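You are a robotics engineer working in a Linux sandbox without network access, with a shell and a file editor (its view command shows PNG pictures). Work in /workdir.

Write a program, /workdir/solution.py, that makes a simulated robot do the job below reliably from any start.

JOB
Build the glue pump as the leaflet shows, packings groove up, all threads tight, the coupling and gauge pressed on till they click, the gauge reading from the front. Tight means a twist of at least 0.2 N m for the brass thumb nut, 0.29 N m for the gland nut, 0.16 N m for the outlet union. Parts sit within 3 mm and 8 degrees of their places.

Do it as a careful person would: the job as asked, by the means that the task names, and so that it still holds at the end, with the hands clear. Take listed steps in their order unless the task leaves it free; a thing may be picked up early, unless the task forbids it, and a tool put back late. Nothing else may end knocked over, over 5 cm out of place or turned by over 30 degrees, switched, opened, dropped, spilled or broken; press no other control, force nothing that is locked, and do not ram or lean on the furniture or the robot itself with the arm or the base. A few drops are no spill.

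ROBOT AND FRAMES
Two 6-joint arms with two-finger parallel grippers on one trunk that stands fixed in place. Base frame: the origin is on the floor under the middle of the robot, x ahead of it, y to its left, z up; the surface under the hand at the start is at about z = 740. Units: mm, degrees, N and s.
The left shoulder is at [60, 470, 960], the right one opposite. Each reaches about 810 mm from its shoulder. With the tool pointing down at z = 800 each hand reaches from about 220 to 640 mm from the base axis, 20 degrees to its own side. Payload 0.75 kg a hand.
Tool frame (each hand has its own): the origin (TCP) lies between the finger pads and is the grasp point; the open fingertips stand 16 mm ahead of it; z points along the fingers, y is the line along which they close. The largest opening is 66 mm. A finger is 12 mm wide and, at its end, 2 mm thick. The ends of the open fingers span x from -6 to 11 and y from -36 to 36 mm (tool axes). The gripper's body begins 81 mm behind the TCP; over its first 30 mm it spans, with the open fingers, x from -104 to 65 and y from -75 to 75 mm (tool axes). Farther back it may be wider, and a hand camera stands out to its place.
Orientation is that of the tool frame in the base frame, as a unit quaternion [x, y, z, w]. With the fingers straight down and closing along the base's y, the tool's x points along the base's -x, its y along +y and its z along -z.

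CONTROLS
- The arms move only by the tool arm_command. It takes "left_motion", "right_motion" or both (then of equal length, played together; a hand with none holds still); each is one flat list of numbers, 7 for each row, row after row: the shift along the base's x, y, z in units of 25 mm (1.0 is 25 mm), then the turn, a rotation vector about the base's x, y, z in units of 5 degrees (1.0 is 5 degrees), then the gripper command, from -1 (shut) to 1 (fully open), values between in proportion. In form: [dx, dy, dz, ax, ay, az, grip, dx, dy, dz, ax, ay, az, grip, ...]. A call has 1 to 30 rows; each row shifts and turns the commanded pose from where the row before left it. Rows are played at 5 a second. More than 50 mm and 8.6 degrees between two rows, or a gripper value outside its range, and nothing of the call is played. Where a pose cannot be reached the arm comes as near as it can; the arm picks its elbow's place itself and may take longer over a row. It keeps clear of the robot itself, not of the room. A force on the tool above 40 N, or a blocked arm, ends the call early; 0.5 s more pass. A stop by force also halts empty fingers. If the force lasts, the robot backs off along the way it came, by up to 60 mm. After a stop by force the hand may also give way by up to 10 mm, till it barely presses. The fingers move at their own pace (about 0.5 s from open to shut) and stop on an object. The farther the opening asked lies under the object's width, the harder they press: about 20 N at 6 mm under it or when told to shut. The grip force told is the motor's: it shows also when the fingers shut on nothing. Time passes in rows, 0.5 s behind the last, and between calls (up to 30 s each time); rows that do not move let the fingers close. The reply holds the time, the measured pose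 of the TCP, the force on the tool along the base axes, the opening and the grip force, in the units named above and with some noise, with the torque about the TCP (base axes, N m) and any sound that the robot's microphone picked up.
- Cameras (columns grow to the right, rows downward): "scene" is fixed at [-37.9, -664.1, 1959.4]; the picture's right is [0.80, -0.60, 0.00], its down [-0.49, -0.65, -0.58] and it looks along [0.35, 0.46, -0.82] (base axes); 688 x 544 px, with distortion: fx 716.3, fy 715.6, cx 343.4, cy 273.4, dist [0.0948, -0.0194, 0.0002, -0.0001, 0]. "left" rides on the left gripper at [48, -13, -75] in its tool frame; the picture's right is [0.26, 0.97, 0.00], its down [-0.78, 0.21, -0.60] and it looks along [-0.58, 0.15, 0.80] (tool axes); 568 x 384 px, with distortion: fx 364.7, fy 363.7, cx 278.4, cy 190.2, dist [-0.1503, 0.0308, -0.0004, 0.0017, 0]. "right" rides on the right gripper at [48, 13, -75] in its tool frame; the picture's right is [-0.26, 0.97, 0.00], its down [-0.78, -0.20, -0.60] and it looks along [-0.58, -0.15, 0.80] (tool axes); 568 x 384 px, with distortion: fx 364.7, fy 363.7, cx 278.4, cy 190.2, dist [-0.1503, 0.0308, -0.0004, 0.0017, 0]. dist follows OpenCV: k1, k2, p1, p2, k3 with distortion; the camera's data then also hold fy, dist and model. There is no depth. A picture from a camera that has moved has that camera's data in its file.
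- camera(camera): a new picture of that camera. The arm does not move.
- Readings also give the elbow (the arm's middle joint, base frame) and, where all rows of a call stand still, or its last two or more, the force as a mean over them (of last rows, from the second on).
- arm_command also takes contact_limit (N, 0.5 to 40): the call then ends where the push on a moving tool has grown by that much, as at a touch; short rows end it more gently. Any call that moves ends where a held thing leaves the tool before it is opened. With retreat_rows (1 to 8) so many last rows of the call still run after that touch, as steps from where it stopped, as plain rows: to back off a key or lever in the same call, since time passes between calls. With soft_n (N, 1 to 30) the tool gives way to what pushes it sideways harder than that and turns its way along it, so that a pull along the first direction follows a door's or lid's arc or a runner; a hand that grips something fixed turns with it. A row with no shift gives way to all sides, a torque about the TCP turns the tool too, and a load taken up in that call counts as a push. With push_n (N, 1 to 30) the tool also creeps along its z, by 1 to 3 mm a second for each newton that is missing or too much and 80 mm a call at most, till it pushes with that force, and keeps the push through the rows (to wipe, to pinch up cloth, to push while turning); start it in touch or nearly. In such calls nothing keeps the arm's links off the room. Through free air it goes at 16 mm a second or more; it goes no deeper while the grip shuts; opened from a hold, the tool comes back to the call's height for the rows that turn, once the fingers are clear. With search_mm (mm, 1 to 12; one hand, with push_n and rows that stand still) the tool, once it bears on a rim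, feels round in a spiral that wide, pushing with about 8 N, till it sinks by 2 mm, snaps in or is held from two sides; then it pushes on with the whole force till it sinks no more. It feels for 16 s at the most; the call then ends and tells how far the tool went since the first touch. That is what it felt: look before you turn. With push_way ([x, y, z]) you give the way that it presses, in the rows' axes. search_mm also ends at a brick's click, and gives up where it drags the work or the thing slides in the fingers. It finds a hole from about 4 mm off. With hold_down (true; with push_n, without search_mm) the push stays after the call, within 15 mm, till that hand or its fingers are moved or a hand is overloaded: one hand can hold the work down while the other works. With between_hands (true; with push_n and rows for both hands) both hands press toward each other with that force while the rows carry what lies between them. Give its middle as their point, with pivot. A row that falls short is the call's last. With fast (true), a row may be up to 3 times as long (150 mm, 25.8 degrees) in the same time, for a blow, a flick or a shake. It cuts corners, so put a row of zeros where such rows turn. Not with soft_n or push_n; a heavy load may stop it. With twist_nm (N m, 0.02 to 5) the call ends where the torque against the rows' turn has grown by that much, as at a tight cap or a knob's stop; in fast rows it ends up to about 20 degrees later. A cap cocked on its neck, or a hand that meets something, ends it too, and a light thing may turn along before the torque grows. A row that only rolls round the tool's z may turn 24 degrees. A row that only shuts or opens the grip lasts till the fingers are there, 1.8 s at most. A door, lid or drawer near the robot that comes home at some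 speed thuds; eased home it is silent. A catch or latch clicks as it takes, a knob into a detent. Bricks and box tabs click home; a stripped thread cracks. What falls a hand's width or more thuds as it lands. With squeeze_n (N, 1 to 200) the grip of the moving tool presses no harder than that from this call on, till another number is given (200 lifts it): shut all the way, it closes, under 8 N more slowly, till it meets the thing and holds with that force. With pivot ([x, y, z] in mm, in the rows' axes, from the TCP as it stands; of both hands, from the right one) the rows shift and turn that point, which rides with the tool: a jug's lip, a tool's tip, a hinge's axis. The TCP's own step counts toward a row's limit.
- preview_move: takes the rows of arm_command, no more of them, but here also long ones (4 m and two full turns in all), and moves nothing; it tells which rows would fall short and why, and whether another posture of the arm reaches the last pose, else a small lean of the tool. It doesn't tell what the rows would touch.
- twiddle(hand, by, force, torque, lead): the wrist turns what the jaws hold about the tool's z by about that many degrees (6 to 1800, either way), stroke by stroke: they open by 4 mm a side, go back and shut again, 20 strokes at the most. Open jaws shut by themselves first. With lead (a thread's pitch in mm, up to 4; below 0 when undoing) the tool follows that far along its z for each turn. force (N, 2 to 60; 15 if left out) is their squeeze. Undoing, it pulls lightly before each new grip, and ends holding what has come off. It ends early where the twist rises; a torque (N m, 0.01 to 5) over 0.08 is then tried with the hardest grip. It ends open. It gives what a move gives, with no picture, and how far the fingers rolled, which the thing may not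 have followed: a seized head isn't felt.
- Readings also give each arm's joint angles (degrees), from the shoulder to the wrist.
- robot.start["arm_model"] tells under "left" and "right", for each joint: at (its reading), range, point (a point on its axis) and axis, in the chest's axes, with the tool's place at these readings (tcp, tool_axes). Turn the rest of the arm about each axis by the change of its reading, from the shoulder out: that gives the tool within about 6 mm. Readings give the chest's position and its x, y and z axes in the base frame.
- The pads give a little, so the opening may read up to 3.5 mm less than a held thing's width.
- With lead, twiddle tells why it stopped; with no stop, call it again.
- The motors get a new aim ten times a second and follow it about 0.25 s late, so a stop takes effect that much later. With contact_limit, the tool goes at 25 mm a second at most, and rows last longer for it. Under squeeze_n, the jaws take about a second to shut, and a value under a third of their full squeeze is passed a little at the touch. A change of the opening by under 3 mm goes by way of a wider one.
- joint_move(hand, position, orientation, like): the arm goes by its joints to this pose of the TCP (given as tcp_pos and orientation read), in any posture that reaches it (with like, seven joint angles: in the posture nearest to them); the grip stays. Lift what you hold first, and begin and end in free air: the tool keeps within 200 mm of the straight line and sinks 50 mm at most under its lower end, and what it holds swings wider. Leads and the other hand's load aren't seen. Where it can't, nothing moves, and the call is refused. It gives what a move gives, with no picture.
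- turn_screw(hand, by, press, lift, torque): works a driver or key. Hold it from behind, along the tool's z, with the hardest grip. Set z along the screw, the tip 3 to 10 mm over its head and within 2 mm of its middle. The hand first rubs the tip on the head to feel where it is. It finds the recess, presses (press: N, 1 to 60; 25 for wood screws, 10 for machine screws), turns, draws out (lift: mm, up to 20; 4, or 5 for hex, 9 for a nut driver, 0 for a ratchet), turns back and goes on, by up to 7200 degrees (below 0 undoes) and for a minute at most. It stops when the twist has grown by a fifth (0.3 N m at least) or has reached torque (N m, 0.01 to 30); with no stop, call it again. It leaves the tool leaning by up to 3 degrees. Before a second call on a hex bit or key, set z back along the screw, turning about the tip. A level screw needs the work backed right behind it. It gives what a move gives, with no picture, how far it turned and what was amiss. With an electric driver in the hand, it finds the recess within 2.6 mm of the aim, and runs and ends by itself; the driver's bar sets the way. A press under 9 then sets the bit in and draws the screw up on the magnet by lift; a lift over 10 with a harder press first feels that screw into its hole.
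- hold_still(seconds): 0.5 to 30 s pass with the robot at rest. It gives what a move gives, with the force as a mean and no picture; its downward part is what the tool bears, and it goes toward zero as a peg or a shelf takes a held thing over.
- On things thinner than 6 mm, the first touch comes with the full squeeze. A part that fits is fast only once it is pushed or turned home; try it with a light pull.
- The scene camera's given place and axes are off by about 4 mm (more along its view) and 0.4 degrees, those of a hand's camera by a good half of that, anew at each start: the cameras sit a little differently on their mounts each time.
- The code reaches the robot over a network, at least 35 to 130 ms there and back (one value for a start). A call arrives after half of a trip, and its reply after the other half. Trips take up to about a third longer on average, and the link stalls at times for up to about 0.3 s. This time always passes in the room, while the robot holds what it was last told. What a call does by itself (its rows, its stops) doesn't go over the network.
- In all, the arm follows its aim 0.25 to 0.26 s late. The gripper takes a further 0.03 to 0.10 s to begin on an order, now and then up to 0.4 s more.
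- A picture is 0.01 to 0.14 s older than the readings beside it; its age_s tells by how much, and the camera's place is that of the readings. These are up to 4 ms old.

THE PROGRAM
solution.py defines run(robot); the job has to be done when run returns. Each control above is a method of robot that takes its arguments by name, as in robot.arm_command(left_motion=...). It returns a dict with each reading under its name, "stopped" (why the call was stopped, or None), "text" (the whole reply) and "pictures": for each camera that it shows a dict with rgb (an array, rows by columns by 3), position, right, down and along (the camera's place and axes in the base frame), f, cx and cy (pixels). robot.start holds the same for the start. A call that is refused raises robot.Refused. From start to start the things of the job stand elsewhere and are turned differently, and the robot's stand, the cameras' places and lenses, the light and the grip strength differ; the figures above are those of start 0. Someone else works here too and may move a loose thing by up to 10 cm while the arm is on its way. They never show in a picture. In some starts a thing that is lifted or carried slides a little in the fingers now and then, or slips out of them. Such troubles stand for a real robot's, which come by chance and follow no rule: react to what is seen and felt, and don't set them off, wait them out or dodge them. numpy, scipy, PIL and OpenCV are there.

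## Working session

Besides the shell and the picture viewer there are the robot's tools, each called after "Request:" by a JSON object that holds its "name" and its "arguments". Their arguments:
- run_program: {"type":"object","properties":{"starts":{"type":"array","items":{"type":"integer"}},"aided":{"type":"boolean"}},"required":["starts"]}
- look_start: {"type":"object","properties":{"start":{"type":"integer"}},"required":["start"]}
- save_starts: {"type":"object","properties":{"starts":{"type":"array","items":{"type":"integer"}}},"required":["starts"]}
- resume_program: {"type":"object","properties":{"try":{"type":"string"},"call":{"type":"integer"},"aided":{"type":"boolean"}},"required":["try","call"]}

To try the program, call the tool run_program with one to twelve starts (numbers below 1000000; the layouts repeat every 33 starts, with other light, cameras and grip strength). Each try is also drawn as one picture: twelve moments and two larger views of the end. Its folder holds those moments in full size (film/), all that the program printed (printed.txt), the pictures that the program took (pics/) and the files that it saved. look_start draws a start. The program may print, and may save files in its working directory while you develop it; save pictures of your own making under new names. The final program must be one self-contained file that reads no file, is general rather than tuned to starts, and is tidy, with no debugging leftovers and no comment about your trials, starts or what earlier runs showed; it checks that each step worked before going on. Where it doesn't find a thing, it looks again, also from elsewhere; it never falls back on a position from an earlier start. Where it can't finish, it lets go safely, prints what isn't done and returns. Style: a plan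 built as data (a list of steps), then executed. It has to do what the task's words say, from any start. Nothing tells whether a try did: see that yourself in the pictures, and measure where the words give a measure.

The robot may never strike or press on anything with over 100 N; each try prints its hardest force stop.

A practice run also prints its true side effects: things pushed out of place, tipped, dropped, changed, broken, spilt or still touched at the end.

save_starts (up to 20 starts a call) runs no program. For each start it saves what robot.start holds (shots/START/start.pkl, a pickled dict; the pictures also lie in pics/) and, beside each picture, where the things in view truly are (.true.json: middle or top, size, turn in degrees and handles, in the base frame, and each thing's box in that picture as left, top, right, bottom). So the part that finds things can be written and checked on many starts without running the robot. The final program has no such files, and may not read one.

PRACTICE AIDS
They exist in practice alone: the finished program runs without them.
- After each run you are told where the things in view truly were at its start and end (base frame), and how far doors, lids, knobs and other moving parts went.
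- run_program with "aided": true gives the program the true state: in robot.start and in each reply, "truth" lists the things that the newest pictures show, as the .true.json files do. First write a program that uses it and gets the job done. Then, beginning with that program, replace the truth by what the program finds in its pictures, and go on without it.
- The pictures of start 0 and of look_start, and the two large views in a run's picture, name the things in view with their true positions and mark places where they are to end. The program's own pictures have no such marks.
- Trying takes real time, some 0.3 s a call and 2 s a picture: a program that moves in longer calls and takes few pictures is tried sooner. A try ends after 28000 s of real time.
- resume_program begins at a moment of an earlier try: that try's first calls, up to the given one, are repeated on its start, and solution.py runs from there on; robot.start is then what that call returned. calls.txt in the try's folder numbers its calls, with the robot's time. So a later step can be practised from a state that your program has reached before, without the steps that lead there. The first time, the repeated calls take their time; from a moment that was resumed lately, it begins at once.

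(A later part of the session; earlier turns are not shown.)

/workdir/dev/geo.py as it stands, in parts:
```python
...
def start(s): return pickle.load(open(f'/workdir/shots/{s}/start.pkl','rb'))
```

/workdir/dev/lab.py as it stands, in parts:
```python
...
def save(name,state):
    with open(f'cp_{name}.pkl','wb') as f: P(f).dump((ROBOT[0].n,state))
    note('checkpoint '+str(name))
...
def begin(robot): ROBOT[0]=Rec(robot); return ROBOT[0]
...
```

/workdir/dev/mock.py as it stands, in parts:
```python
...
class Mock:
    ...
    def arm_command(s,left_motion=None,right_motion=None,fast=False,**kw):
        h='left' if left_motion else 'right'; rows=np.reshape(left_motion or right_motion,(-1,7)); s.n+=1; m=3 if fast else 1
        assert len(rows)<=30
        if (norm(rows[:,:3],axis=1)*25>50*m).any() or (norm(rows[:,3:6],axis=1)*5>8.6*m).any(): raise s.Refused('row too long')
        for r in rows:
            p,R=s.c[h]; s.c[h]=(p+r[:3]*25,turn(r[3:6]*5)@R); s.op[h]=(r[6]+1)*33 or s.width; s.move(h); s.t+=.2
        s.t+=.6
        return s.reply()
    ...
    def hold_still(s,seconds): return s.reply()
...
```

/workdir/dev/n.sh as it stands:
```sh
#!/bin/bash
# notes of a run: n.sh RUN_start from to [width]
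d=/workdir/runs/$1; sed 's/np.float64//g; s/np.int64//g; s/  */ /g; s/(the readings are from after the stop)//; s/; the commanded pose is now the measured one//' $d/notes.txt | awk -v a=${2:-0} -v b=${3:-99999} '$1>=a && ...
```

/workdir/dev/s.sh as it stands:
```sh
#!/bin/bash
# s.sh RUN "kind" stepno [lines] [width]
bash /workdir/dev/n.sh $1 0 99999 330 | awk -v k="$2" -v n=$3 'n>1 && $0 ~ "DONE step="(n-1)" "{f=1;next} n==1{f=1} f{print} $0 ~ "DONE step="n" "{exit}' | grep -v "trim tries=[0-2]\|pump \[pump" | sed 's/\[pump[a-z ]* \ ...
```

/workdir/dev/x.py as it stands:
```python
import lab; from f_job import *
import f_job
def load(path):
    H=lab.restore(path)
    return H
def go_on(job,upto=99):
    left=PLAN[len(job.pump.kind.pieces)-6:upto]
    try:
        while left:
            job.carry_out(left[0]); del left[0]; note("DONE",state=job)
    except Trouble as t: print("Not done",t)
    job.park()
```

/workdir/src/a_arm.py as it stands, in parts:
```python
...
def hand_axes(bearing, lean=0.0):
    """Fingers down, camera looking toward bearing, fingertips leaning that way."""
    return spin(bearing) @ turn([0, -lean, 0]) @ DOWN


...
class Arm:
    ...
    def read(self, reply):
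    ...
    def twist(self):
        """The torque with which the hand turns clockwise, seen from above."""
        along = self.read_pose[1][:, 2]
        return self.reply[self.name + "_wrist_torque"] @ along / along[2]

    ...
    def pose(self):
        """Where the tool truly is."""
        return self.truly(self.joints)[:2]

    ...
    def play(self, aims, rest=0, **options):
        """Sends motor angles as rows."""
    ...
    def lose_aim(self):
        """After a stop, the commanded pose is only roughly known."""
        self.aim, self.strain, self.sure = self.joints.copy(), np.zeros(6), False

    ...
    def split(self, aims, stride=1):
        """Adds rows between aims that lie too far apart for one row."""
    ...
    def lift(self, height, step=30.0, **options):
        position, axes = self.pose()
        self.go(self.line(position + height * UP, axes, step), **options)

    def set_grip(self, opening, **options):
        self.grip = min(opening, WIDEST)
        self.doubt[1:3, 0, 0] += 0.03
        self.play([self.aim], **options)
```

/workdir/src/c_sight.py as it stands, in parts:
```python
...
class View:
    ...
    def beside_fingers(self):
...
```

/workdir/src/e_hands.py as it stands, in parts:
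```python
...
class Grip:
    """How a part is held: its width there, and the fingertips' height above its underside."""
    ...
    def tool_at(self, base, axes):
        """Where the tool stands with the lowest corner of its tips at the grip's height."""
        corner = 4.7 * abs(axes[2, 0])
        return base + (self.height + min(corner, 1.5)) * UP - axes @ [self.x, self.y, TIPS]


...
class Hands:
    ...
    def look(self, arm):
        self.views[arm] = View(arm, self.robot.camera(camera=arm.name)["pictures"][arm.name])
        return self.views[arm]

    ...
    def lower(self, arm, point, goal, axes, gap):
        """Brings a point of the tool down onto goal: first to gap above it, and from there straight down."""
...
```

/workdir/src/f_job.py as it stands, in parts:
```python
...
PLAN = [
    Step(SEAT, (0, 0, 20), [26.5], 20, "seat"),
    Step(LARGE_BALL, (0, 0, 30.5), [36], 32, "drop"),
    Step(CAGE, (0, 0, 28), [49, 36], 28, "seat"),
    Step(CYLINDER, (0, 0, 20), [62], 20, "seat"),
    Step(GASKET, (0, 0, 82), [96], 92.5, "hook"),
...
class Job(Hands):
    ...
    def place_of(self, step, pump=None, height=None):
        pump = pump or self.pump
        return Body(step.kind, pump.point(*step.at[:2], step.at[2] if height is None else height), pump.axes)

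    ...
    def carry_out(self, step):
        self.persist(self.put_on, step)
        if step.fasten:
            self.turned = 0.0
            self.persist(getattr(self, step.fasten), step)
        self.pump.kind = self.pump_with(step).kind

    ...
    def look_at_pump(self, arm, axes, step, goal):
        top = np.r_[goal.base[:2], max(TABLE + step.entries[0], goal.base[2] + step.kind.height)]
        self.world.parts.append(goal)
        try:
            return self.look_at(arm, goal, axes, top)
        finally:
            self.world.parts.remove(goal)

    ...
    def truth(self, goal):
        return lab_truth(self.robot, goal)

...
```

View /workdir/tmp/a.jpg

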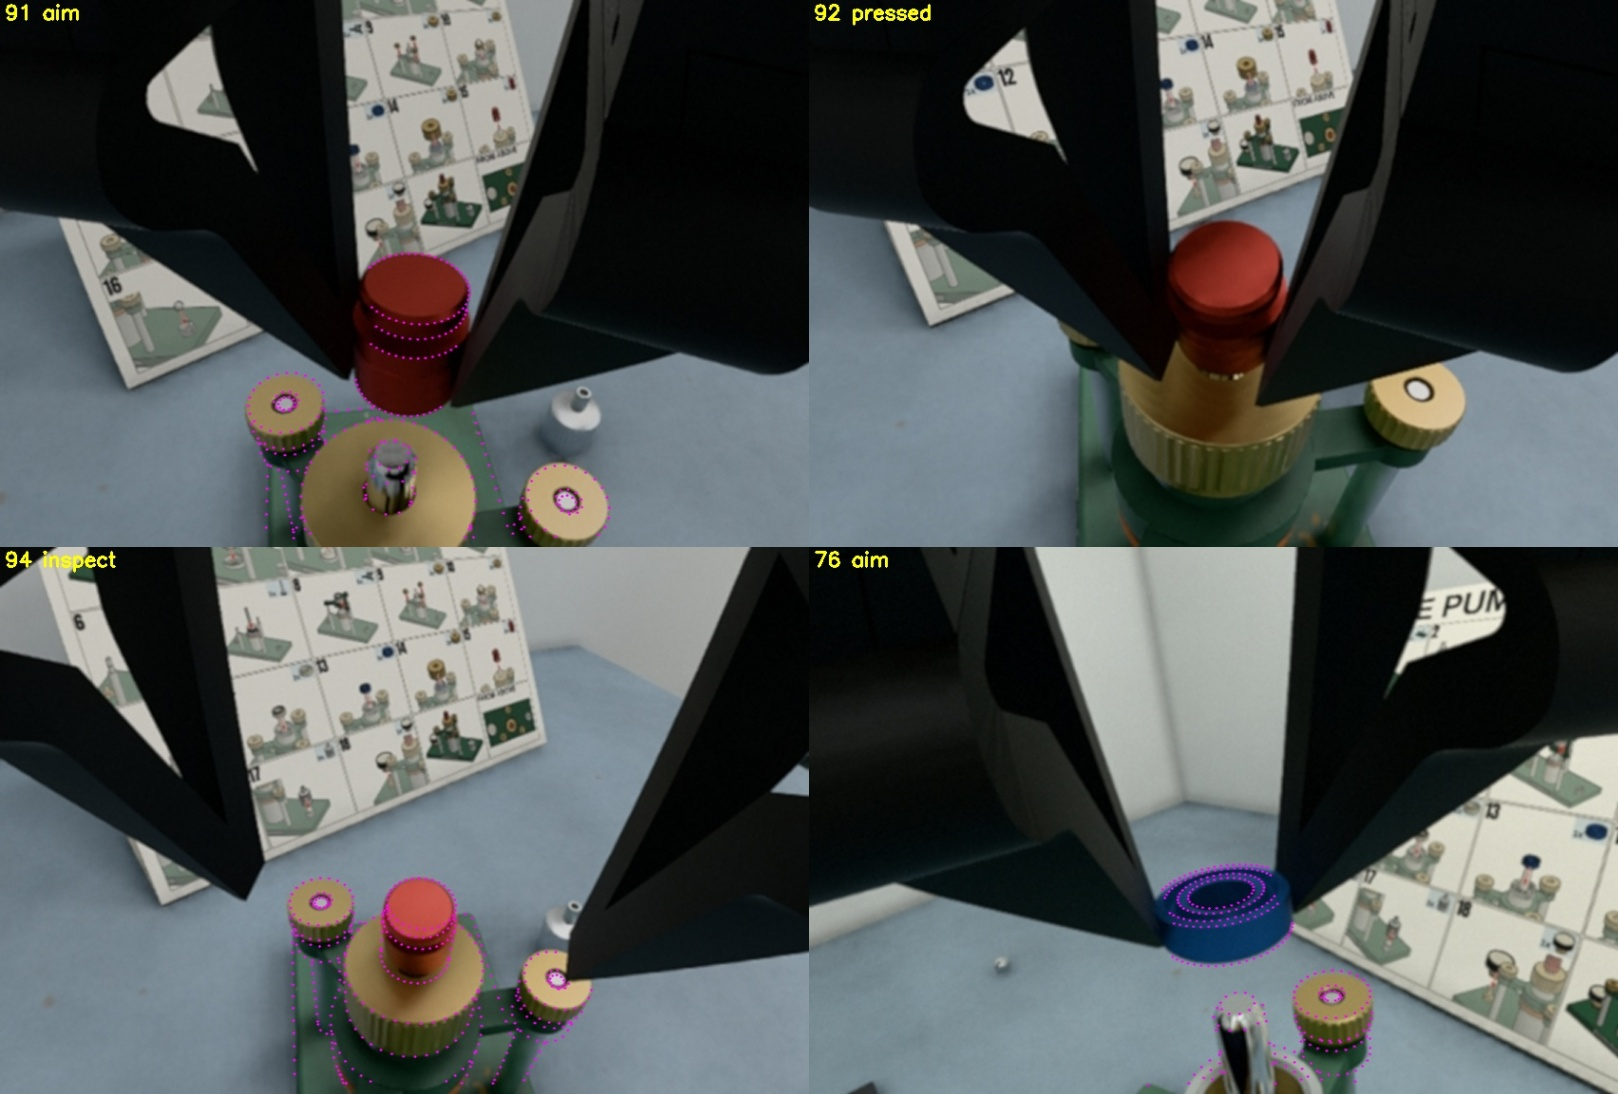

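```bash
cd /workdir; t(){ bash dev/s.sh 029_start$1 x $2 200 175 | grep "strokes\|nut \|TROUBLE\|tightened\|turned=\(19\|2[0-9]\)[0-9][0-9]\." | sed 's/ stroke turned=/ /; s/\.00 twists=/ /; s/ c=.*//' | cut -c1-150; }; t 8 8; t 8 9; t 3 9; t 1 8; t 1 9; t 20 8
```

```text
309 plan kind=thumb nut arm=left lean=15 c11 (312), (168)) relay=None 
330 strokes cost=18.55 arm=left lean=0 first=408 last=228
334 nut s0.79 v1.00 Ps0.00 moved=[-0.0 0.3 1.0] truth=nut(443,137,122 t0 y-112) #41
395 1980 0.11/0.00 0.11/0.00 0.08/-0.02 0.07/0.00 0.09/0.00 0.08/-0.05 op=25.40 d=[-0.3 -0.3 0.1]
404 2160 0.05/-0.06 0.04/-0.06 0.07/-0.04 0.10/0.03 0.09/0.00 0.15/0.02 op=25.40 d=[-0.5 -0.6 0.5]
411 2280 0.12/0.01 0.18/0.07 0.20/0.09 0.20/0.13 op=25.40 d=[-1.5 4.5 0.4]
419 2430 0.12/0.02 0.17/0.06 0.18/0.07 0.15/0.08 0.21/0.12 op=26.10 d=[ 0.0 0.0 -0.4]
428 2610 0.19/0.08 0.18/0.07 0.15/0.04 0.19/0.12 0.11/0.02 0.20/0.07 op=22.40 d=[6.8 7.9 0.0]
437 2790 0.16/0.05 0.20/0.09 0.20/0.09 0.18/0.11 0.10/0.02 0.19/0.06 op=22.40 d=[ 7.2 8.3 -0.7]
440 tightened rises=[0.13, 0.12] turned=2790.00
444 plan kind=thumb nut arm=left lean=8 c6 (300), (180)) relay=None 
471 strokes cost=23.39 arm=left lean=0 first=420 last=240
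475 nut s0.74 v1.00 Ps0.00 moved=[-0.9 0.3 1.2] truth=nut(526,193,122 t0 y-157) #47
538 1980 0.05/0.00 0.08/0.00 0.11/-0.02 0.03/0.00 0.06/0.00 0.05/-0.00 op=25.40 d=[-0.0 -0.1 1.3]
547 2160 0.10/0.04 0.10/0.02 0.05/-0.07 0.12/0.09 0.06/0.01 0.14/0.09 op=25.40 d=[-0.3 -0.6 1.5]
553 2250 0.17/0.11 0.20/0.12 0.31/0.18 op=25.40 d=[-3.8 2.5 -0.5]
557 2280 0.19/0.14 op=26.10 d=[1.0 0.7 0.2]
561 2310 0.19/0.13 op=26.10 d=[-0.2 0.1 0.4]
566 2370 0.13/0.08 0.48/0.40 op=22.10 d=[-10.2 -0.4 0.0]
569 tightened rises=[0.18, 0.14, 0.13, 0.4] turned=2370.00
532 plan kind=thumb nut arm=right lean=36 c32 (252), (132)) relay=None 
557 strokes cost=26.57 arm=left lean=0 first=396 last=216
563 nut s0.77 v1.00 Ps0.00 moved=[-0.1 0.9 1.1] truth=nut(389,95,122 t0 y-86) #60
633 1980 0.05/0.00 0.09/0.00 0.03/0.03 0.07/0.00 0.13/0.00 0.09/0.03 op=25.60 d=[-0.9 -0.7 -0.5]
642 2160 0.01/-0.04 0.06/-0.03 0.03/0.03 0.08/0.01 0.11/-0.02 0.03/-0.03 op=25.60 d=[-0.3 -0.3 0.3]
651 2340 0.06/0.01 0.08/-0.01 0.03/0.03 0.10/0.03 0.11/-0.02 0.09/0.03 op=25.40 d=[0.2 0.1 0.7]
660 2520 0.08/0.03 0.01/-0.08 0.08/0.08 0.11/0.04 0.14/0.01 0.24/0.18 op=25.60 d=[-0.1 0.1 -0.6]
666 2610 0.09/0.04 0.15/0.06 0.16/0.16 op=25.60 d=[ 0.2 -0.0 0.2]
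675 2790 0.10/0.05 0.13/0.04 0.09/0.09 0.07/0.00 0.11/-0.02 0.10/0.04 op=25.60 d=[-0.5 -0.4 0.4]
678 tightened rises=[0.18, 0.16] turned=2790.00
254 plan kind=thumb nut arm=left lean=43 c73 (300), (348)) relay=None 
277 strokes cost=49.54 arm=left lean=8 first=372 last=264
281 nut s0.86 v1.00 Ps0.00 moved=[-0.3 0.4 0.7] truth=nut(490,93,122 t0 y109) #38
307 TROUBLE why=the left arm was stopped: stopped in row 4 (left hand): the force on the tool passed its limit at 40 N 
308 strokes cost=49.54 arm=left lean=8 first=372 last=264
313 nut s0.87 v1.00 Ps0.00 moved=[-0.7 0.7 0.1] truth=nut(490,93,121 t0 y118) #39
393 1998 0.04/-0.01 0.01/-0.01 op=25.60 d=[0.1 1.2 0.0]
399 2106 -0.02/0.00 0.01/0.00 0.01/-0.01 op=26.00 d=[-0.0 -0.3 0.4]
405 2214 -0.00/0.02 0.10/0.09 0.18/0.15 op=25.90 d=[-0.3 -1.9 0.6]
409 2250 0.31/0.33 op=25.40 d=[-2.8 1.1 -2.0]
413 2286 0.23/0.25 op=23.30 d=[-7.8 3.1 -0.1]
416 tightened rises=[0.15, 0.33, 0.25] turned=2286.00
420 plan kind=thumb nut arm=left lean=29 c39 (288), (72)) relay=None 
442 strokes cost=18.62 arm=left lean=0 first=396 last=216
446 nut s0.84 v1.00 Ps0.00 moved=[0.4 0.4 0.6] truth=nut(408,149,122 t0 y-147) #45
507 1980 0.06/0.00 0.10/0.00 0.05/-0.08 0.02/0.00 0.02/0.00 -0.02/-0.04 op=25.40 d=[-0.5 -0.4 1.9]
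516 2160 0.06/-0.01 0.05/-0.05 0.02/-0.12 0.12/0.09 0.03/0.00 0.22/0.20 op=25.40 d=[ 0.1 -0.3 -0.3]
520 2190 0.25/0.19 op=25.90 d=[ 0.4 -0.2 -1.0]
524 2220 0.20/0.14 op=25.90 d=[1.2 0.2 0.3]
528 2250 0.25/0.19 op=25.40 d=[-5.0 -0.6 0.0]
532 2280 0.21/0.15 op=25.90 d=[ 0.5 -0.2 0.9]
536 2310 0.21/0.15 op=25.90 d=[1.4 0.3 0.2]
540 2340 0.24/0.18 op=25.90 d=[-0.3 0.4 0.5]
544 2370 0.19/0.12 op=25.90 d=[-0.1 0.0 -0.1]
548 2400 0.20/0.14 op=26.00 d=[0.8 0.1 0.5]
552 2430 0.26/0.19 op=25.90 d=[ 0.7 -0.4 0.1]
556 2460 0.21/0.15 op=25.90 d=[ 0.4 -0.1 0.2]
560 2490 0.21/0.15 op=26.00 d=[ 0.2 -0.2 0.7]
564 2520 0.22/0.16 op=26.00 d=[ 0.4 -0.2 -0.4]
568 2550 0.20/0.14 op=26.00 d=[-0.2 -0.0 -0.2]
572 2580 0.26/0.20 op=26.00 d=[1.0 0.2 0.7]
575 tightened rises=[0.2, 0.19, 0.14, 0.19, 0.15, 0.15, 0.18, 0.12, 0.14, 0.19, 0.15, 0.15, 0.16, 0.14, 0.2] turned=2580.00
333 plan kind=thumb nut arm=right lean=29 c29 (12), (204)) relay=None 
356 strokes cost=89.56 arm=right lean=36 first=84 last=12
360 nut s0.74 v1.00 Ps0.00 moved=[-1.4 -0.0 -0.2] truth=nut(461,29,122 t0 y-11) #49
497 1944 -0.15/0.03 -0.14/-0.00 op=25.70 d=[0.5 0.1 1.2]
502 2016 -0.22/-0.03 -0.08/0.05 op=25.40 d=[0.4 0.1 0.5]
507 2088 -0.18/0.01 -0.14/-0.00 op=26.00 d=[0.8 0.2 0.4]
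512 2160 -0.20/-0.02 0.20/0.33 op=25.40 d=[-0.3 -0.0 1.4]
516 2196 0.06/0.24 op=25.40 d=[0.1 0.4 1.4]
520 2232 -0.05/0.14 op=25.40 d=[-0.8 -0.6 -1.7]
523 tightened rises=[0.33, 0.24, 0.14] turned=2232.00
```

```bash
cd /workdir; for s in 1 3 6 8 12 20; do echo -n "$s: "; grep -A1 "tightened" runs/029_start$s/notes.txt >/dev/null; grep " inspect \[\(thumb\|gland\|outlet\)" runs/029_start$s/notes.txt | sed 's/.*truth=//; s/ #.*//' | tr '\n' ' '; echo; done; grep "DONE step=7 " runs/029_start8/notes.txt; cat solution.py
cat > solution.py <<'E'
import sys; sys.path[:0]=['/workdir/dev','/workdir/src']
import lab,builtins,x
from f_job import *
class Out(Exception): pass
def run(robot):
    robot=lab.begin(robot); job=x.load('/workdir/runs/029_start8/cp_7.pkl')
    old=builtins.note
    def hook(tag,*a,**k):
        old(tag,*a,**k)
        if tag=='stroke' and k['turned']>=2100: raise Out
    builtins.note=hook
    try: job.carry_out(PLAN[7])
    except Out: pass
    arm=job.active; goal=job.place_of(PLAN[7])
    def roll(deg,step,**kw):
        n=int(abs(deg)/step); axes=arm.read_pose[1][:,2]*np.sign(deg)*step/5
        r=robot.arm_command(**{arm.name+'_motion':[0,0,0,*map(float,axes),float(arm.grip/33-1)]*n},**kw); arm.read(r); arm.lose_aim(); return r
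    def grip(g):
        arm.grip=g; arm.read(robot.arm_command(**{arm.name+'_motion':[0,0,0,0,0,0,float(g/33-1)]}))
    def tr():
        job.look(arm); return job.truth(goal)
    print('start',tr(),arm.joints)
    for t in (0.08,0.12,0.16,0.2,0.24,0.28,0.33,0.4):
        grip(37); roll(-40,8); grip(0); j0=arm.joints[5]; t0=arm.twist()
        r=roll(40,2,twist_nm=t); t1=arm.twist()
        print(t,'rolled',round(arm.joints[5]-j0,1),'twist',round(t0,2),round(t1,2),'op',arm.opening,r['stopped'],tr())
    for step in (1,4,8,20):
        grip(37); roll(-40,8); grip(0); r=roll(40 if step>1 else 25,step); t1=arm.twist(); r=robot.hold_still(seconds=2); arm.read(r)
        print('step',step,round(t1,2),round(arm.twist(),2),arm.opening,tr())
    grip(37); roll(-40,8)
    for t in (0.2,0.3):
        r=robot.twiddle(hand=arm.name,by=90,force=60,torque=t,lead=1.2); arm.read(r)
        print([l for l in r['text'].split('\n') if not l.startswith(('left_','right_','chest'))],tr())
E
```

```text
1: nut(491,93,114 t0 y87) nut(407,150,114 t0 y-171) nut(397,52,114 t0 y76) nut(430,99,134 t0 y92)  
3: nut(487,72,114 t0 y53) nut(389,96,114 t0 y-103) nut(418,0,114 t0 y-80) nut(433,54,134 t0 y104) 
6: nut(434,26,114 t0 y13) nut(513,89,114 t0 y82) nut(418,127,114 t0 y128) nut(454,83,134 t0 y139) 
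8: nut(442,137,114 t0 y-132) nut(525,195,114 t0 y-176) nut(434,239,114 t0 y-178) nut(467,191,134 t0 y119)  
12: nut(465,134,114 t0 y-174) nut(379,186,114 t0 y2) nut(373,87,114 t0 y140)  
20: nut(461,28,114 t0 y-30) nut(474,130,114 t0 y78) nut(381,91,114 t0 y86) nut(439,83,134 t0 y48)  
import sys; sys.path[:0]=['/workdir/dev','/workdir/src']
import lab, f_job
def run(robot): f_job.run(lab.begin(robot))
```

```bash
cd /workdir; grep "DONE" runs/029_start8/notes.txt | sed -n 7,8p; grep -c . runs/029_start8/calls.txt; sed -n 1,2p runs/029_start8/calls.txt
```

```text
309 DONE  step=7 clock=511.90
444 DONE  step=8 clock=729.90
1504
1 0.8 s joint_move
2 1.6 s joint_move
```

Request:
{"name": "resume_program", "arguments": {"try": "029_start8", "call": 309, "aided": true}}

```text
start 8: the program crashed; ended at 512 s after 0 calls; force stops 0; side effects: none; picture: runs/030_start8/film.png
truly, at the start (base frame, mm): pump foot middle [463.0, 177.0, 800.0], turned 154.0 degrees; ceramic valve seat middle [594.0, 568.0, 748.0], turned 86.0 degrees; large steel ball middle [430.0, 433.0, 749.0], turned 178.0 degrees; brass ball cage middle [548.0, 625.0, 757.0], turned 52.0 degrees; pump cylinder middle [438.0, 378.0, 778.0], turned -95.0 degrees; orange gasket middle [354.0, 558.0, 744.0], turned -175.0 degrees; pump piston middle [455.0, 510.0, 790.0], turned -50.0 degrees; top casting middle [590.0, 438.0, 761.0], turned -26.0 degrees; support ring middle [613.0, -64.0, 744.0], turned 7.0 degrees; blue packing middle [528.0, 23.0, 744.0], turned -66.0 degrees; white packing middle [385.0, -222.0, 744.0], turned 105.0 degrees; blue packing middle [471.0, -196.0, 744.0], turned -99.0 degrees; brass thumb nut middle [352.0, -123.0, 747.0], turned 169.0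 degrees; brass thumb nut middle [287.0, 44.0, 747.0], turned 170.0 degrees; brass thumb nut middle [412.0, 30.0, 747.0], turned -122.0 degrees; gland nut middle [441.0, -387.0, 751.0], turned 119.0 degrees
truly, at the end (base frame, mm): pump foot middle [463.0, 177.0, 800.0], turned 154.0 degrees; pump cylinder middle [467.0, 189.0, 798.0], turned -118.0 degrees; orange gasket middle [468.0, 188.0, 826.0], turned 107.0 degrees; pump piston middle [468.0, 189.0, 852.0], turned -87.0 degrees; top casting middle [483.0, 190.0, 851.0], turned -85.0 degrees; support ring middle [613.0, -64.0, 744.0], turned 7.0 degrees; blue packing middle [528.0, 23.0, 744.0], turned -66.0 degrees; white packing middle [385.0, -222.0, 744.0], turned 105.0 degrees; blue packing middle [471.0, -196.0, 744.0], turned -99.0 degrees; small steel ball middle [283.0, 192.0, 747.0], turned 58.0 degrees; brass thumb nut middle [352.0, -123.0, 747.0], turned 169.0 degrees; brass thumb nut middle [287.0, 44.0, 747.0], turned 170.0 degrees; brass thumb nut middle [412.0, 30.0, 747.0], turned -122.0 degrees; gland nut middle [441.0, -387.0, 751.0], turned 119.0 degrees; red rod coupling middle [342.0, -227.0, 753.0], turned -94.0 degrees; outlet union middle [577.0, -215.0, 762.0], turned 91.0 degrees
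Traceback (most recent call last):
  File "solution.py", line 12, in run
    try: job.carry_out(PLAN[7])
         ~~~~~~~~~~~~~^^^^^^^^^
  File "/workdir/src/f_job.py", line 47, in carry_out
    self.persist(self.put_on, step)
    ~~~~~~~~~~~~^^^^^^^^^^^^^^^^^^^
  File "/workdir/src/f_job.py", line 56, in persist
    return action(*arguments)
  File "/workdir/src/f_job.py", line 83, in put_on
    axes = self.fetch(min(parts, key=lambda part: norm(part.base - self.pump.base)), self.place_of(step))
  File "/workdir/src/e_hands.py", line 246, in fetch
    view = self.look_at(arm, part, axes)
  File "/workdir/src/e_hands.py", line 211, in look_at
    return self.look_from(arm, positions, axes, body)
           ~~~~~~~~~~~~~~^^^^^^^^^^^^^^^^^^^^^^^^^^^^
  File "/workdir/src/e_hands.py", line 187, in look_from
    view, points = self.views[arm].imagined(arm.joints, opening), hand_points(opening)
                   ~~~~~~~~~~~~~~~~~~~~~~~~^^^^^^^^^^^^^^^^^^^^^
  File "/workdir/src/c_sight.py", line 49, in imagined
    view.free = view.beside_fingers()
                ~~~~~~~~~~~~~~~~~~~^^
  File "/workdir/src/c_sight.py", line 64, in beside_fingers
    free = np.zeros(self.rgb.shape[:2], np.uint8)
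                    ^^^^^^^^^^^^^^
AttributeError: 'NoneType' object has no attribute 'shape'
```

```bash
cd /workdir; python3 - <<'E'
s=open('dev/x.py').read()
s=s.replace("    return H\n","    for v in H.views.values():\n        v.rgb=np.zeros((384,568,3),np.uint8); v.free=v.beside_fingers()\n    return H\n")
open('dev/x.py','w').write(s)
E
```

```text
(no output)
```

Request:
{"name": "resume_program", "arguments": {"try": "029_start8", "call": 309, "aided": true}}

```text
start 8: the program ran to its end; ended at 794 s after 171 calls; force stops 0; side effects: none; picture: runs/031_start8/film.png
truly, at the start (base frame, mm): pump foot middle [463.0, 177.0, 800.0], turned 154.0 degrees; ceramic valve seat middle [594.0, 568.0, 748.0], turned 86.0 degrees; large steel ball middle [430.0, 433.0, 749.0], turned 178.0 degrees; brass ball cage middle [548.0, 625.0, 757.0], turned 52.0 degrees; pump cylinder middle [438.0, 378.0, 778.0], turned -95.0 degrees; orange gasket middle [354.0, 558.0, 744.0], turned -175.0 degrees; pump piston middle [455.0, 510.0, 790.0], turned -50.0 degrees; top casting middle [590.0, 438.0, 761.0], turned -26.0 degrees; support ring middle [613.0, -64.0, 744.0], turned 7.0 degrees; blue packing middle [528.0, 23.0, 744.0], turned -66.0 degrees; white packing middle [385.0, -222.0, 744.0], turned 105.0 degrees; blue packing middle [471.0, -196.0, 744.0], turned -99.0 degrees; brass thumb nut middle [352.0, -123.0, 747.0], turned 169.0 degrees; brass thumb nut middle [287.0, 44.0, 747.0], turned 170.0 degrees; brass thumb nut middle [412.0, 30.0, 747.0], turned -122.0 degrees; gland nut middle [441.0, -387.0, 751.0], turned 119.0 degrees
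truly, at the end (base frame, mm): pump foot middle [462.0, 177.0, 800.0], turned 154.0 degrees; pump cylinder middle [467.0, 189.0, 798.0], turned -119.0 degrees; orange gasket middle [467.0, 188.0, 826.0], turned 107.0 degrees; pump piston middle [467.0, 189.0, 852.0], turned -87.0 degrees; top casting middle [482.0, 190.0, 851.0], turned -85.0 degrees; support ring middle [613.0, -64.0, 744.0], turned 7.0 degrees; blue packing middle [528.0, 23.0, 744.0], turned -66.0 degrees; white packing middle [385.0, -222.0, 744.0], turned 105.0 degrees; small steel ball middle [283.0, 192.0, 747.0], turned 58.0 degrees; brass thumb nut middle [352.0, -123.0, 747.0], turned 169.0 degrees; brass thumb nut middle [287.0, 44.0, 747.0], turned 170.0 degrees; brass thumb nut middle [442.0, 137.0, 854.0], turned -139.0 degrees; gland nut middle [441.0, -387.0, 751.0], turned 119.0 degrees; red rod coupling middle [342.0, -227.0, 753.0], turned -94.0 degrees; outlet union middle [577.0, -215.0, 762.0], turned 91.0 degrees; pressure gauge middle [524.0, -131.0, 755.0], turned -125.0 degrees
start nut(442,137,114 t0 y-117) [ 41.3  35.0  74.9   0.6  68.8 -88.4]
0.08 rolled -32.1 twist -0.02 -0.02 op 0.0 stopped in row 17 (left hand): the held thing left the tool; the commanded pose is now the measured one nut(442,137,114 t0 y-139)
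0.12 rolled -40.3 twist -0.02 0.01 op 0.0 None nut(442,137,114 t0 y-139)
0.16 rolled -39.9 twist 0.0 0.06 op 0.0 None nut(442,137,114 t0 y-139)
0.2 rolled -40.1 twist -0.01 0.03 op 0.0 None nut(442,137,114 t0 y-139)
0.24 rolled -40.2 twist -0.03 0.04 op 0.0 None nut(442,137,114 t0 y-139)
0.28 rolled -39.9 twist -0.02 -0.01 op 0.0 None nut(442,137,114 t0 y-139)
0.33 rolled -39.8 twist 0.0 -0.01 op 0.0 None nut(442,137,114 t0 y-139)
0.4 rolled -39.4 twist 0.01 0.05 op 0.0 None nut(442,137,114 t0 y-139)
step 1 0.08 0.03 0.0 nut(442,137,114 t0 y-139)
step 4 0.05 0.06 0.0 nut(442,137,114 t0 y-139)
step 8 0.06 0.03 0.0 nut(442,137,114 t0 y-139)
step 20 0.03 0.07 0.0 nut(442,137,114 t0 y-139)
['clock: 792.2', 'fingers rolled: 0.0', 'strokes: 0', 'stopped: the jaws are shut, and hold nothing'] nut(442,137,114 t0 y-139)
['clock: 794.4', 'fingers rolled: 0.0', 'strokes: 0', 'stopped: the jaws are shut, and hold nothing'] nut(442,137,114 t0 y-139)
```

```bash
cd /workdir; cat > solution.py <<'E'
import sys; sys.path[:0]=['/workdir/dev','/workdir/src']
import lab,builtins,x
from f_job import *
class Out(Exception): pass
def run(robot):
    robot=lab.begin(robot); job=x.load('/workdir/runs/029_start8/cp_7.pkl')
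    old=builtins.note
    def hook(tag,*a,**k):
        old(tag,*a,**k)
        if tag=='stroke' and k['turned']>=2100: raise Out
    builtins.note=hook
    try: job.carry_out(PLAN[7])
    except Out: pass
    arm=job.active; step=PLAN[7]; goal=job.place_of(step)
    arm.set_grip(37); arm.lift(20); lab.save('tight',job)
    def trial(tag,X,H,deg,stepdeg,twid=None,**kw):
        grip=Grip(27,H,x=X); axes=hand_axes(318,0)
        view=job.look_at_pump(arm,axes,step,goal); seen=view.fit(goal,[job.pump],6,(4,4,1.5,1,1,1)); before=job.truth(goal)
        arm.grip=37; job.lower(arm,np.zeros(3),grip.tool_at(seen.base,axes),axes,16)
        miss=(arm.pose()[0]-grip.tool_at(seen.base,axes))@axes
        arm.set_grip(0,squeeze_n=200); op=arm.opening; j0=arm.joints[5]; t0=arm.twist(); st=''
        if twid:
            r=robot.twiddle(hand=arm.name,by=deg,force=60,torque=twid,lead=1.2); arm.read(r); arm.lose_aim()
            st=[l for l in r['text'].split('\n') if not l.startswith(('left_','right_','chest'))]
        else:
            try: arm.play([arm.aim+np.eye(6)[5]*np.sign(arm.axes[5,2])*-a for a in np.arange(stepdeg,deg+.1,stepdeg)],**kw)
            except Stopped as e: st=str(e)[22:100]
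        t1=arm.twist(); op1=arm.opening; j1=arm.joints[5]
        arm.grip=37
        if not arm.sure: arm.aim=arm.joints.copy()
        arm.set_grip(37); arm.lift(20); job.look(arm)
        print(tag,'miss',miss,'rolled',round(j1-j0,1),'twist',round(t0,2),round(t1,2),'op',op,op1,st,before[-7:],job.truth(goal)[-7:])
    for t in (0.1,0.15,0.2,0.25,0.3,0.36): trial(t,3.5,5.5,30,2,twist_nm=t)
    trial('plain slow',3.5,5.5,20,1); trial('plain fast',3.5,5.5,24,8); trial('deep',3.5,2,24,4)
    trial('twid',3.5,5.5,60,0,0.2); trial('twid',3.5,5.5,60,0,0.3)
E
```

```text
(no output)
```

Request:
{"name": "resume_program", "arguments": {"try": "029_start8", "call": 309, "aided": true}}

```text
start 8: the program ran to its end; ended at 905 s after 252 calls; force stops 0; side effects: none; picture: runs/032_start8/film.png
truly, at the start (base frame, mm): pump foot middle [463.0, 177.0, 800.0], turned 154.0 degrees; ceramic valve seat middle [594.0, 568.0, 748.0], turned 86.0 degrees; large steel ball middle [430.0, 433.0, 749.0], turned 178.0 degrees; brass ball cage middle [548.0, 625.0, 757.0], turned 52.0 degrees; pump cylinder middle [438.0, 378.0, 778.0], turned -95.0 degrees; orange gasket middle [354.0, 558.0, 744.0], turned -175.0 degrees; pump piston middle [455.0, 510.0, 790.0], turned -50.0 degrees; top casting middle [590.0, 438.0, 761.0], turned -26.0 degrees; support ring middle [613.0, -64.0, 744.0], turned 7.0 degrees; blue packing middle [528.0, 23.0, 744.0], turned -66.0 degrees; white packing middle [385.0, -222.0, 744.0], turned 105.0 degrees; blue packing middle [471.0, -196.0, 744.0], turned -99.0 degrees; brass thumb nut middle [352.0, -123.0, 747.0], turned 169.0 degrees; brass thumb nut middle [287.0, 44.0, 747.0], turned 170.0 degrees; brass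 thumb nut middle [412.0, 30.0, 747.0], turned -122.0 degrees; gland nut middle [441.0, -387.0, 751.0], turned 119.0 degrees
truly, at the end (base frame, mm): pump foot middle [462.0, 177.0, 800.0], turned 154.0 degrees; pump cylinder middle [467.0, 189.0, 798.0], turned -119.0 degrees; orange gasket middle [467.0, 188.0, 826.0], turned 107.0 degrees; top casting middle [482.0, 190.0, 851.0], turned -85.0 degrees; support ring middle [613.0, -64.0, 744.0], turned 7.0 degrees; blue packing middle [528.0, 23.0, 744.0], turned -66.0 degrees; white packing middle [385.0, -222.0, 744.0], turned 105.0 degrees; blue packing middle [471.0, -196.0, 744.0], turned -99.0 degrees; small steel ball middle [283.0, 192.0, 747.0], turned 58.0 degrees; brass thumb nut middle [352.0, -123.0, 747.0], turned 169.0 degrees; brass thumb nut middle [287.0, 44.0, 747.0], turned 170.0 degrees; brass thumb nut middle [442.0, 137.0, 854.0], turned -131.0 degrees; gland nut middle [441.0, -387.0, 751.0], turned 119.0 degrees; red rod coupling middle [342.0, -227.0, 753.0], turned -94.0 degrees; outlet union middle [577.0, -215.0, 762.0], turned 91.0 degrees; pressure gauge middle [524.0, -131.0, 755.0], turned -125.0 degrees
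0.1 miss [0.7 1.1 1.2] rolled -6.6 twist 0.01 -0.08 op 25.4 25.4 ed: stopped in row 5 (left hand): the torque grew by the amount asked; the com  y-117)  y-122)
0.15 miss [1.2 0.6 0.7] rolled -8.0 twist -0.02 -0.08 op 25.7 25.4 ed: stopped in row 5 (left hand): the torque grew by the amount asked; the com  y-122)  y-123)
0.2 miss [1.4 0.3 1.5] rolled -7.7 twist -0.03 -0.06 op 25.7 25.4 ed: stopped in row 6 (left hand): the torque grew by the amount asked; the com  y-123)  y-123)
0.25 miss [-1.5 -0.2 -0.3] rolled -13.7 twist -0.03 -0.04 op 25.7 25.7 ed: stopped in row 9 (left hand): the torque grew by the amount asked; the com  y-123)  y-127)
0.3 miss [-0.0  0.3  0.6] rolled -28.9 twist -0.02 0.19 op 26.1 26.1   y-127)  y-128)
0.36 miss [ 0.0 -0.0  0.7] rolled -28.9 twist -0.06 0.21 op 26.1 26.1   y-128)  y-129)
plain slow miss [0.3 0.4 0.3] rolled -18.7 twist -0.06 0.31 op 26.1 25.7   y-129)  y-130)
plain fast miss [-0.7 -0.5 -0.4] rolled -22.5 twist -0.0 0.19 op 26.1 26.1   y-130)  y-130)
deep miss [-0.5 -0.7 -1.2] rolled -23.0 twist -0.02 0.21 op 26.1 26.1   y-130)  y-130)
twid miss [ 0.5 -0.6 -0.4] rolled -45.5 twist -0.02 -0.06 op 26.1 40.6 ['clock: 871.6', 'fingers rolled: 12.0', 'strokes: 2', 'stopped: the twist at the wrist rose to the torque asked for']  y-130)  y-130)
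twid miss [-1.6  0.6  0.9] rolled -59.7 twist -0.02 0.04 op 26.1 40.9 ['clock: 902.6', 'fingers rolled: 60.0', 'strokes: 2']  y-130)  y-131)
```

```bash
cd /workdir; for s in 1 8 12 20 3; do echo == $s; bash dev/s.sh 029_start$s x 16 40 | grep -v "pick\|held" | tail -n +2 | cut -c1-100 | head -16; done; grep -c snap runs/029_start*/replies.txt; grep "heard" runs/029_start{1,8,20}/replies.txt | sed 's/ arm_command.*heard//' | tr '\n' ' '
```

```text
== 1
984 trim tries=3 miss=[ 0.3 -0.6]
987 grip opening=20.80 force=25.30 miss=[-0.4 -0.3 -0.0]
995 plan kind=coupling arm=left lean=8 c7 (288), (48)) relay=None 
1005 trim tries=3 miss=[-0.3 0.1]
1008 grip opening=20.80 force=24.80 miss=[-1.1 1.5 0.2]
1013 aim Ps0.65 s0.00 v0.00 moved=[-2.3 2.4 0.1] yaw=-0.00 #88
1018 trim tries=3 miss=[0.1 0.1]
1018 hover d=[ 0.3 -0.5 5.1] F=[-7.4 7.9 -3.8] op=20.80
1019 sunk d=[ 0.7 0.4 -3.9] F=[-4.8 5.7 4.1] op=20.80
1020 down d=[0.3 0.0 1.8] F=[ 19.5 -17.7 1.0] op=20.80
1021 press 3.0 d=[ 0.7 -0.1 3.6] F=[ 4.3 -4.7 10.4] op=20.80
1022 press 5.5 d=[0.3 0.3 1.6] F=[ 7.5 -6.3 14.7] op=20.80
1023 press 8.0 d=[-0.1 0.9 -2.7] F=[ 5.5 -3.3 14.2] op=20.80
1024 pressed truth= heard=['heard: snap'] #89
1031 inspect s0.55 v1.00 Ps0.58 d=[-0.3 -0.3 -2.0] = #91
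1031 DONE step=16 clock=1626.20
== 8
1065 grip opening=20.80 force=21.70 miss=[-0.6 0.4 -0.2]
1075 plan kind=coupling arm=left lean=0 c2 (300), (168)) relay=None 
1086 grip opening=21.10 force=21.80 miss=[-1.2 1.5 -0.2]
1091 aim Ps0.71 s0.00 v0.00 moved=[-1.3 2.8 0.3] yaw=0.00 #90
1094 hover d=[ 0.3 -0.2 4.4] F=[-5.4 3.3 -3.5] op=21.10
1095 sunk d=[ 1.2 -0.2 -3.7] F=[-7.0 5.5 2.2] op=21.10
1096 down d=[ 1.5 -0.1 2.4] F=[ 18.4 -14.5 0.9] op=21.10
1097 press 3.0 d=[ 0.8 -0.0 2.9] F=[-6.5 3.3 7.4] op=21.10
1098 press 5.5 d=[0.5 0.0 1.0] F=[ 3.4 -3.1 13.2] op=21.10
1099 press 8.0 d=[-1.5 1.7 -5.9] F=[ 0.7 -0.7 11.8] op=20.50
1100 pressed truth=coupling(465,192,164 t5 y-175) heard=['heard: snap'] #91
1107 inspect s0.47 v1.00 Ps0.61 d=[ 0.5 -0.4 -1.8] =coupling(466,192,164 t5 y-175) #93
1107 DONE step=16 clock=1814.70
== 12
985 TROUBLE why=no coupling was found
985 TROUBLE why=no coupling was found
985 TROUBLE why=no coupling was found
== 20
1125 grip opening=21.10 force=26.90 miss=[1.2 0.6 0.2]
1136 trim tries=6 miss=[ 0.5 -0.5]
1140 plan kind=coupling arm=left lean=15 c11 (288), (108)) relay=None 
1154 trim tries=7 miss=[-0.6 -0.7]
1156 grip opening=20.80 force=27.10 miss=[0.5 1.7 0.2]
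1161 aim Ps0.66 s0.00 v0.00 moved=[-1.4 0.0 -0.1] yaw=-0.00 #99
1170 trim tries=7 miss=[-0.1 -0.2]
1170 hover d=[ 0.6 -0.3 6.6] F=[-8.7 7.8 -3.6] op=20.80
1171 sunk d=[ 1.8 -1.8 -4.0] F=[ 2.5 -0.5 8.3] op=20.80
1172 down d=[ 1.5 -1.6 1.0] F=[ 18.0 -17.5 1.9] op=20.80
1173 press 3.0 d=[ 1.7 -1.1 3.6] F=[ 3.8 -6.5 10.9] op=20.80
1174 press 5.5 d=[ 0.3 0.2 -2.0] F=[-1.5 0.1 9.5] op=20.80
1175 pressed truth=coupling(438,85,164 t6 y54) heard=['heard: snap'] #100
1182 inspect s0.43 v1.00 Ps0.57 d=[ 0.6 0.4 -1.9] =coupling(439,85,164 t6 y54) #102
1182 DONE step=16 clock=2028.00
== 3
1217 grip opening=20.90 force=21.90 miss=[ 3.0 3.7 -1.0]
1222 aim Ps0.58 s0.00 v0.00 moved=[ 1.0 -1.9 0.2] yaw=0.00 #110
1225 hover d=[0.0 0.6 6.4] F=[-2.1 -2.1 -3.2] op=20.90
1226 sunk d=[ 0.8 0.0 -0.7] F=[-11.2 -13.4 2.6] op=20.90
1228 wiggled d=[ 0.0 -0.3 -5.5] F=[-5.4 -7.4 2.4] op=20.90
1228 down d=[ 0.0 -0.3 1.5] F=[-5.4 -7.4 2.4] op=20.90
1229 press 3.0 d=[-0.3 -1.4 3.1] F=[6.0 7.6 9.8] op=20.90
1230 press 5.5 d=[-1.0 -2.3 0.5] F=[ 1.7 3.1 12.6] op=20.70
1231 plan kind=coupling arm=left lean=15 c1011 (84), (24)) relay=None 
1231 TROUBLE why=no hand can move the coupling to its place
1231 plan kind=coupling arm=left lean=15 c1011 (84), (24)) relay=None 
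1231 TROUBLE why=no hand can move the coupling to its place
1231 plan kind=coupling arm=left lean=15 c1011 (84), (24)) relay=None 
1231 TROUBLE why=no hand can move the coupling to its place
runs/029_start1/replies.txt:2
runs/029_start12/replies.txt:0
runs/029_start13/replies.txt:0
runs/029_start2/replies.txt:0
runs/029_start20/replies.txt:2
runs/029_start3/replies.txt:0
runs/029_start6/replies.txt:0
runs/029_start8/replies.txt:1
runs/029_start1/replies.txt:1023: snap | stops so far: 1, the hardest at 40 N runs/029_start1/replies.txt:1298: snap | stops so far: 1, the hardest at 40 N runs/029_start8/replies.txt:1099: snap runs/029_start20/replies.txt:1174: snap runs/029_start20/replies.txt:1402: snap runs/029_start20/replies.txt:1404: pop 
```

```bash
cd /workdir; for s in 1 20 8; do echo == $s; bash dev/s.sh 029_start$s x 19 60 150 | grep -v "pick\|search" | cut -c1-140 | tail -n 22; done
```

```text
== 1
1244 plan kind=gauge arm=right lean=0 c4 (228), (228)) relay=[310.0 -10.0 740.0] 
1252 plan kind=gauge arm=right lean=8 c2 (228), (228)) relay=[310.0 10.0 740.0] 
1259 grip opening=42.60 force=24.90 miss=[ 0.4 0.2 -1.1]
1269 plan kind=gauge arm=left lean=0 c5 (120), (120)) relay=None 
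1280 trim tries=4 miss=[-0.1 0.7]
1283 grip opening=42.40 force=25.50 miss=[-0.4 -1.1 1.0]
1288 held s0.48 v0.80 moved=[0.6 0.7 1.0] tilt=[0.1 0.5 6.1] #108
1288 aim Ps0.31 s0.00 v0.00 moved=[ 0.6 1.2 -0.1] yaw=-0.06 #109
1294 trim tries=4 miss=[0.2 0.2]
1294 hover d=[ 1.3 -1.3 5.0] F=[ 5.1 -3.4 -0.8] op=42.40
1295 sunk d=[-0.7 -0.3 -5.2] F=[-6.1 5.3 2.7] op=42.40
1296 down d=[-0.9 -0.5 2.4] F=[ 0.1 -0.5 7.5] op=42.40
1297 press 3.0 d=[-1.2 0.4 2.3] F=[ 2.1 -3.0 5.5] op=42.40
1298 press 5.5 d=[-1.7 0.7 -1.7] F=[10.5 -8.4 11.1] op=42.40
1299 pressed truth= heard=['heard: snap'] #110
1306 inspect s0.52 v0.96 Ps0.55 d=[-0.5 1.6 -1.7] = #112
1306 DONE step=19 clock=2052.80
== 20
1341 grip opening=42.80 force=26.40 miss=[-0.6 1.7 -1.5]
1352 plan kind=gauge arm=left lean=8 c105 (120), (120)) relay=None 
1368 trim tries=8 miss=[-1.8 0.3]
1371 grip opening=42.50 force=27.10 miss=[ 2.5 2.4 -0.8]
1376 held s0.60 v0.75 moved=[-1.3 1.0 -0.5] tilt=[ 1.8 -0.1 0.5] #115
1376 aim Ps0.41 s0.00 v0.00 moved=[-1.1 0.1 -0.0] yaw=0.02 #116
1382 trim tries=4 miss=[0.1 0.3]
1382 hover d=[ 0.3 -0.6 1.7] F=[ 18.4 -12.6 -1.3] op=42.50
1383 sunk d=[-0.6 0.1 -1.1] F=[-2.6 1.5 4.6] op=42.50
1385 wiggled d=[-0.5 0.2 -2.4] F=[-8.0 7.2 0.6] op=42.50
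1387 wiggled d=[ 0.8 0.2 -3.2] F=[-0.2 0.0 2.3] op=42.20
1388 FAILED entry truth= #117
1394 held s0.47 v0.74 moved=[-0.2 -0.2 -0.2] tilt=[ 0.3 -0.8 -1.9] #118
1394 aim Ps0.39 s0.00 v0.00 moved=[-1.1 0.2 -0.0] yaw=-0.02 #119
1397 hover d=[ 1.8 -1.8 9.7] F=[ 14.7 -10.5 -0.8] op=42.20
1398 sunk d=[ 0.0 0.3 -1.3] F=[-22.7 17.8 2.2] op=42.20
1400 wiggled d=[-0.7 1.4 -5.8] F=[-11.0 8.2 0.0] op=42.50
1401 down d=[-0.3 0.9 -0.6] F=[ 3.4 -1.7 3.7] op=42.50
1402 press 3.0 d=[0.1 1.5 1.7] F=[ 21.7 -15.3 10.1] op=42.50
1403 pressed truth= heard=['heard: snap'] #120
1410 inspect s0.39 v0.95 Ps0.72 d=[ 1.4 1.1 -1.8] = #122
1410 DONE step=19 clock=2435.30
== 8
1312 aim Ps0.36 s0.00 v0.00 moved=[-5.0 0.3 0.0] yaw=0.01 #108
1318 trim tries=5 miss=[-0.4 -0.2]
1318 hover d=[ 2.6 -1.1 8.6] F=[-10.9 6.9 -1.7] op=42.90
1319 sunk d=[ 1.8 -0.5 -3.2] F=[-20.2 12.9 3.8] op=42.90
1321 wiggled d=[ 2.6 2.2 -5.8] F=[-9.5 6.1 3.2] op=42.90
1322 down d=[ 3.5 2.8 -0.9] F=[ 27.0 -15.7 -5.4] op=42.90
1323 press 3.0 d=[3.7 2.6 2.9] F=[ 5.5 -2.2 13.4] op=42.90
1324 press 5.5 d=[3.6 2.3 2.5] F=[-0.8 0.9 15.5] op=42.90
1325 press 8.0 d=[3.2 2.8 2.1] F=[18.2 -8.9 20.2] op=42.90
1326 TROUBLE why=the left arm was stopped: stopped in row 3 (left hand): the force on the tool passed its limit at 40 N 
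1338 trim tries=5 miss=[0.6 0.2]
1342 plan kind=gauge arm=left lean=-12 c57 (312), (312)) relay=None 
1352 grip opening=42.60 force=22.40 miss=[-1.0 -0.7 -2.2]
1354 TROUBLE why=the left arm was stopped: stopped in row 8 (left hand): the held thing left the tool
1354 plan kind=gauge arm=left lean=0 c1 (324), (324)) relay=[310.0 570.0 740.0] 
1362 plan kind=gauge arm=left lean=-12 c55 (312), (312)) relay=None 
1375 plan kind=gauge arm=left lean=0 c0 (144), (144)) relay=[310.0 50.0 740.0] 
1394 plan kind=gauge arm=left lean=-12 c55 (312), (312)) relay=None 
1397 plan kind=gauge arm=left lean=-12 c59 (312), (312)) relay=None 
1411 plan kind=gauge arm=left lean=0 c0 (144), (144)) relay=[310.0 50.0 740.0] 
1430 plan kind=gauge arm=left lean=-12 c55 (312), (312)) relay=None 
1443 plan kind=gauge arm=left lean=0 c0 (144), (144)) relay=[310.0 50.0 740.0] 
```

```bash
cd /workdir; ls -l --time-style=full-iso runs/032_start8/ov/001.jpg runs/032_start8/notes.txt runs/032_start8/calls.txt runs/032_start8/film.png | awk '{print $7,$9}'; ls runs/032_start8/pics/*.png | wc -l; ls -l --time-style=full-iso runs/031_start8/ov/001.jpg runs/031_start8/notes.txt | awk '{print $7,$9}'; ls runs/031_start8/pics/*.png | wc -l; ls runs/029_start1/pics/*.png | wc -l; python3 - <<'E'
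import re
for s in (1,20):
    L=[l.split() for l in open(f'/workdir/runs/029_start{s}/notes.txt')]
    done=[(int(l[0]),float(l[3].split('=')[1])) for l in L if len(l)>3 and l[1]=='DONE']
    print(s,[(b[0]-a[0],round(b[1]-a[1])) for a,b in zip([(0,0)]+done,done)])
E
python3 -c "
import pickle,glob
s=pickle.load(open(glob.glob('/workdir/shots/*/start.pkl')[0],'rb')); print(s['arm_model']['left']['range'])"; ls shots | wc -l
```

```text
00:00:00.000000000 runs/032_start8/calls.txt
00:00:00.000000000 runs/032_start8/film.png
00:25:43.825417092 runs/032_start8/notes.txt
00:12:43.110514651 runs/032_start8/ov/001.jpg
26
00:08:20.110299720 runs/031_start8/notes.txt
00:01:01.344530890 runs/031_start8/ov/001.jpg
19
98
1 [(69, 129), (24, 35), (33, 52), (33, 50), (27, 40), (36, 60), (32, 49), (166, 239), (159, 234), (123, 204), (40, 67), (26, 38), (46, 74), (53, 86), (108, 183), (56, 86), (45, 75), (168, 247), (62, 105)]
20 [(107, 203), (23, 41), (40, 70), (30, 53), (39, 67), (56, 91), (38, 64), (194, 297), (134, 240), (125, 230), (57, 95), (49, 82), (57, 96), (50, 84), (118, 210), (65, 106), (33, 56), (112, 190), (83, 162)]
[[-175.0, 175.0], [-104.0, 70.0], [0.0, 0.0], [2.0, 178.0], [-175.0, 175.0], [-105.0, 126.0], [-175.0, 175.0]]
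33
```

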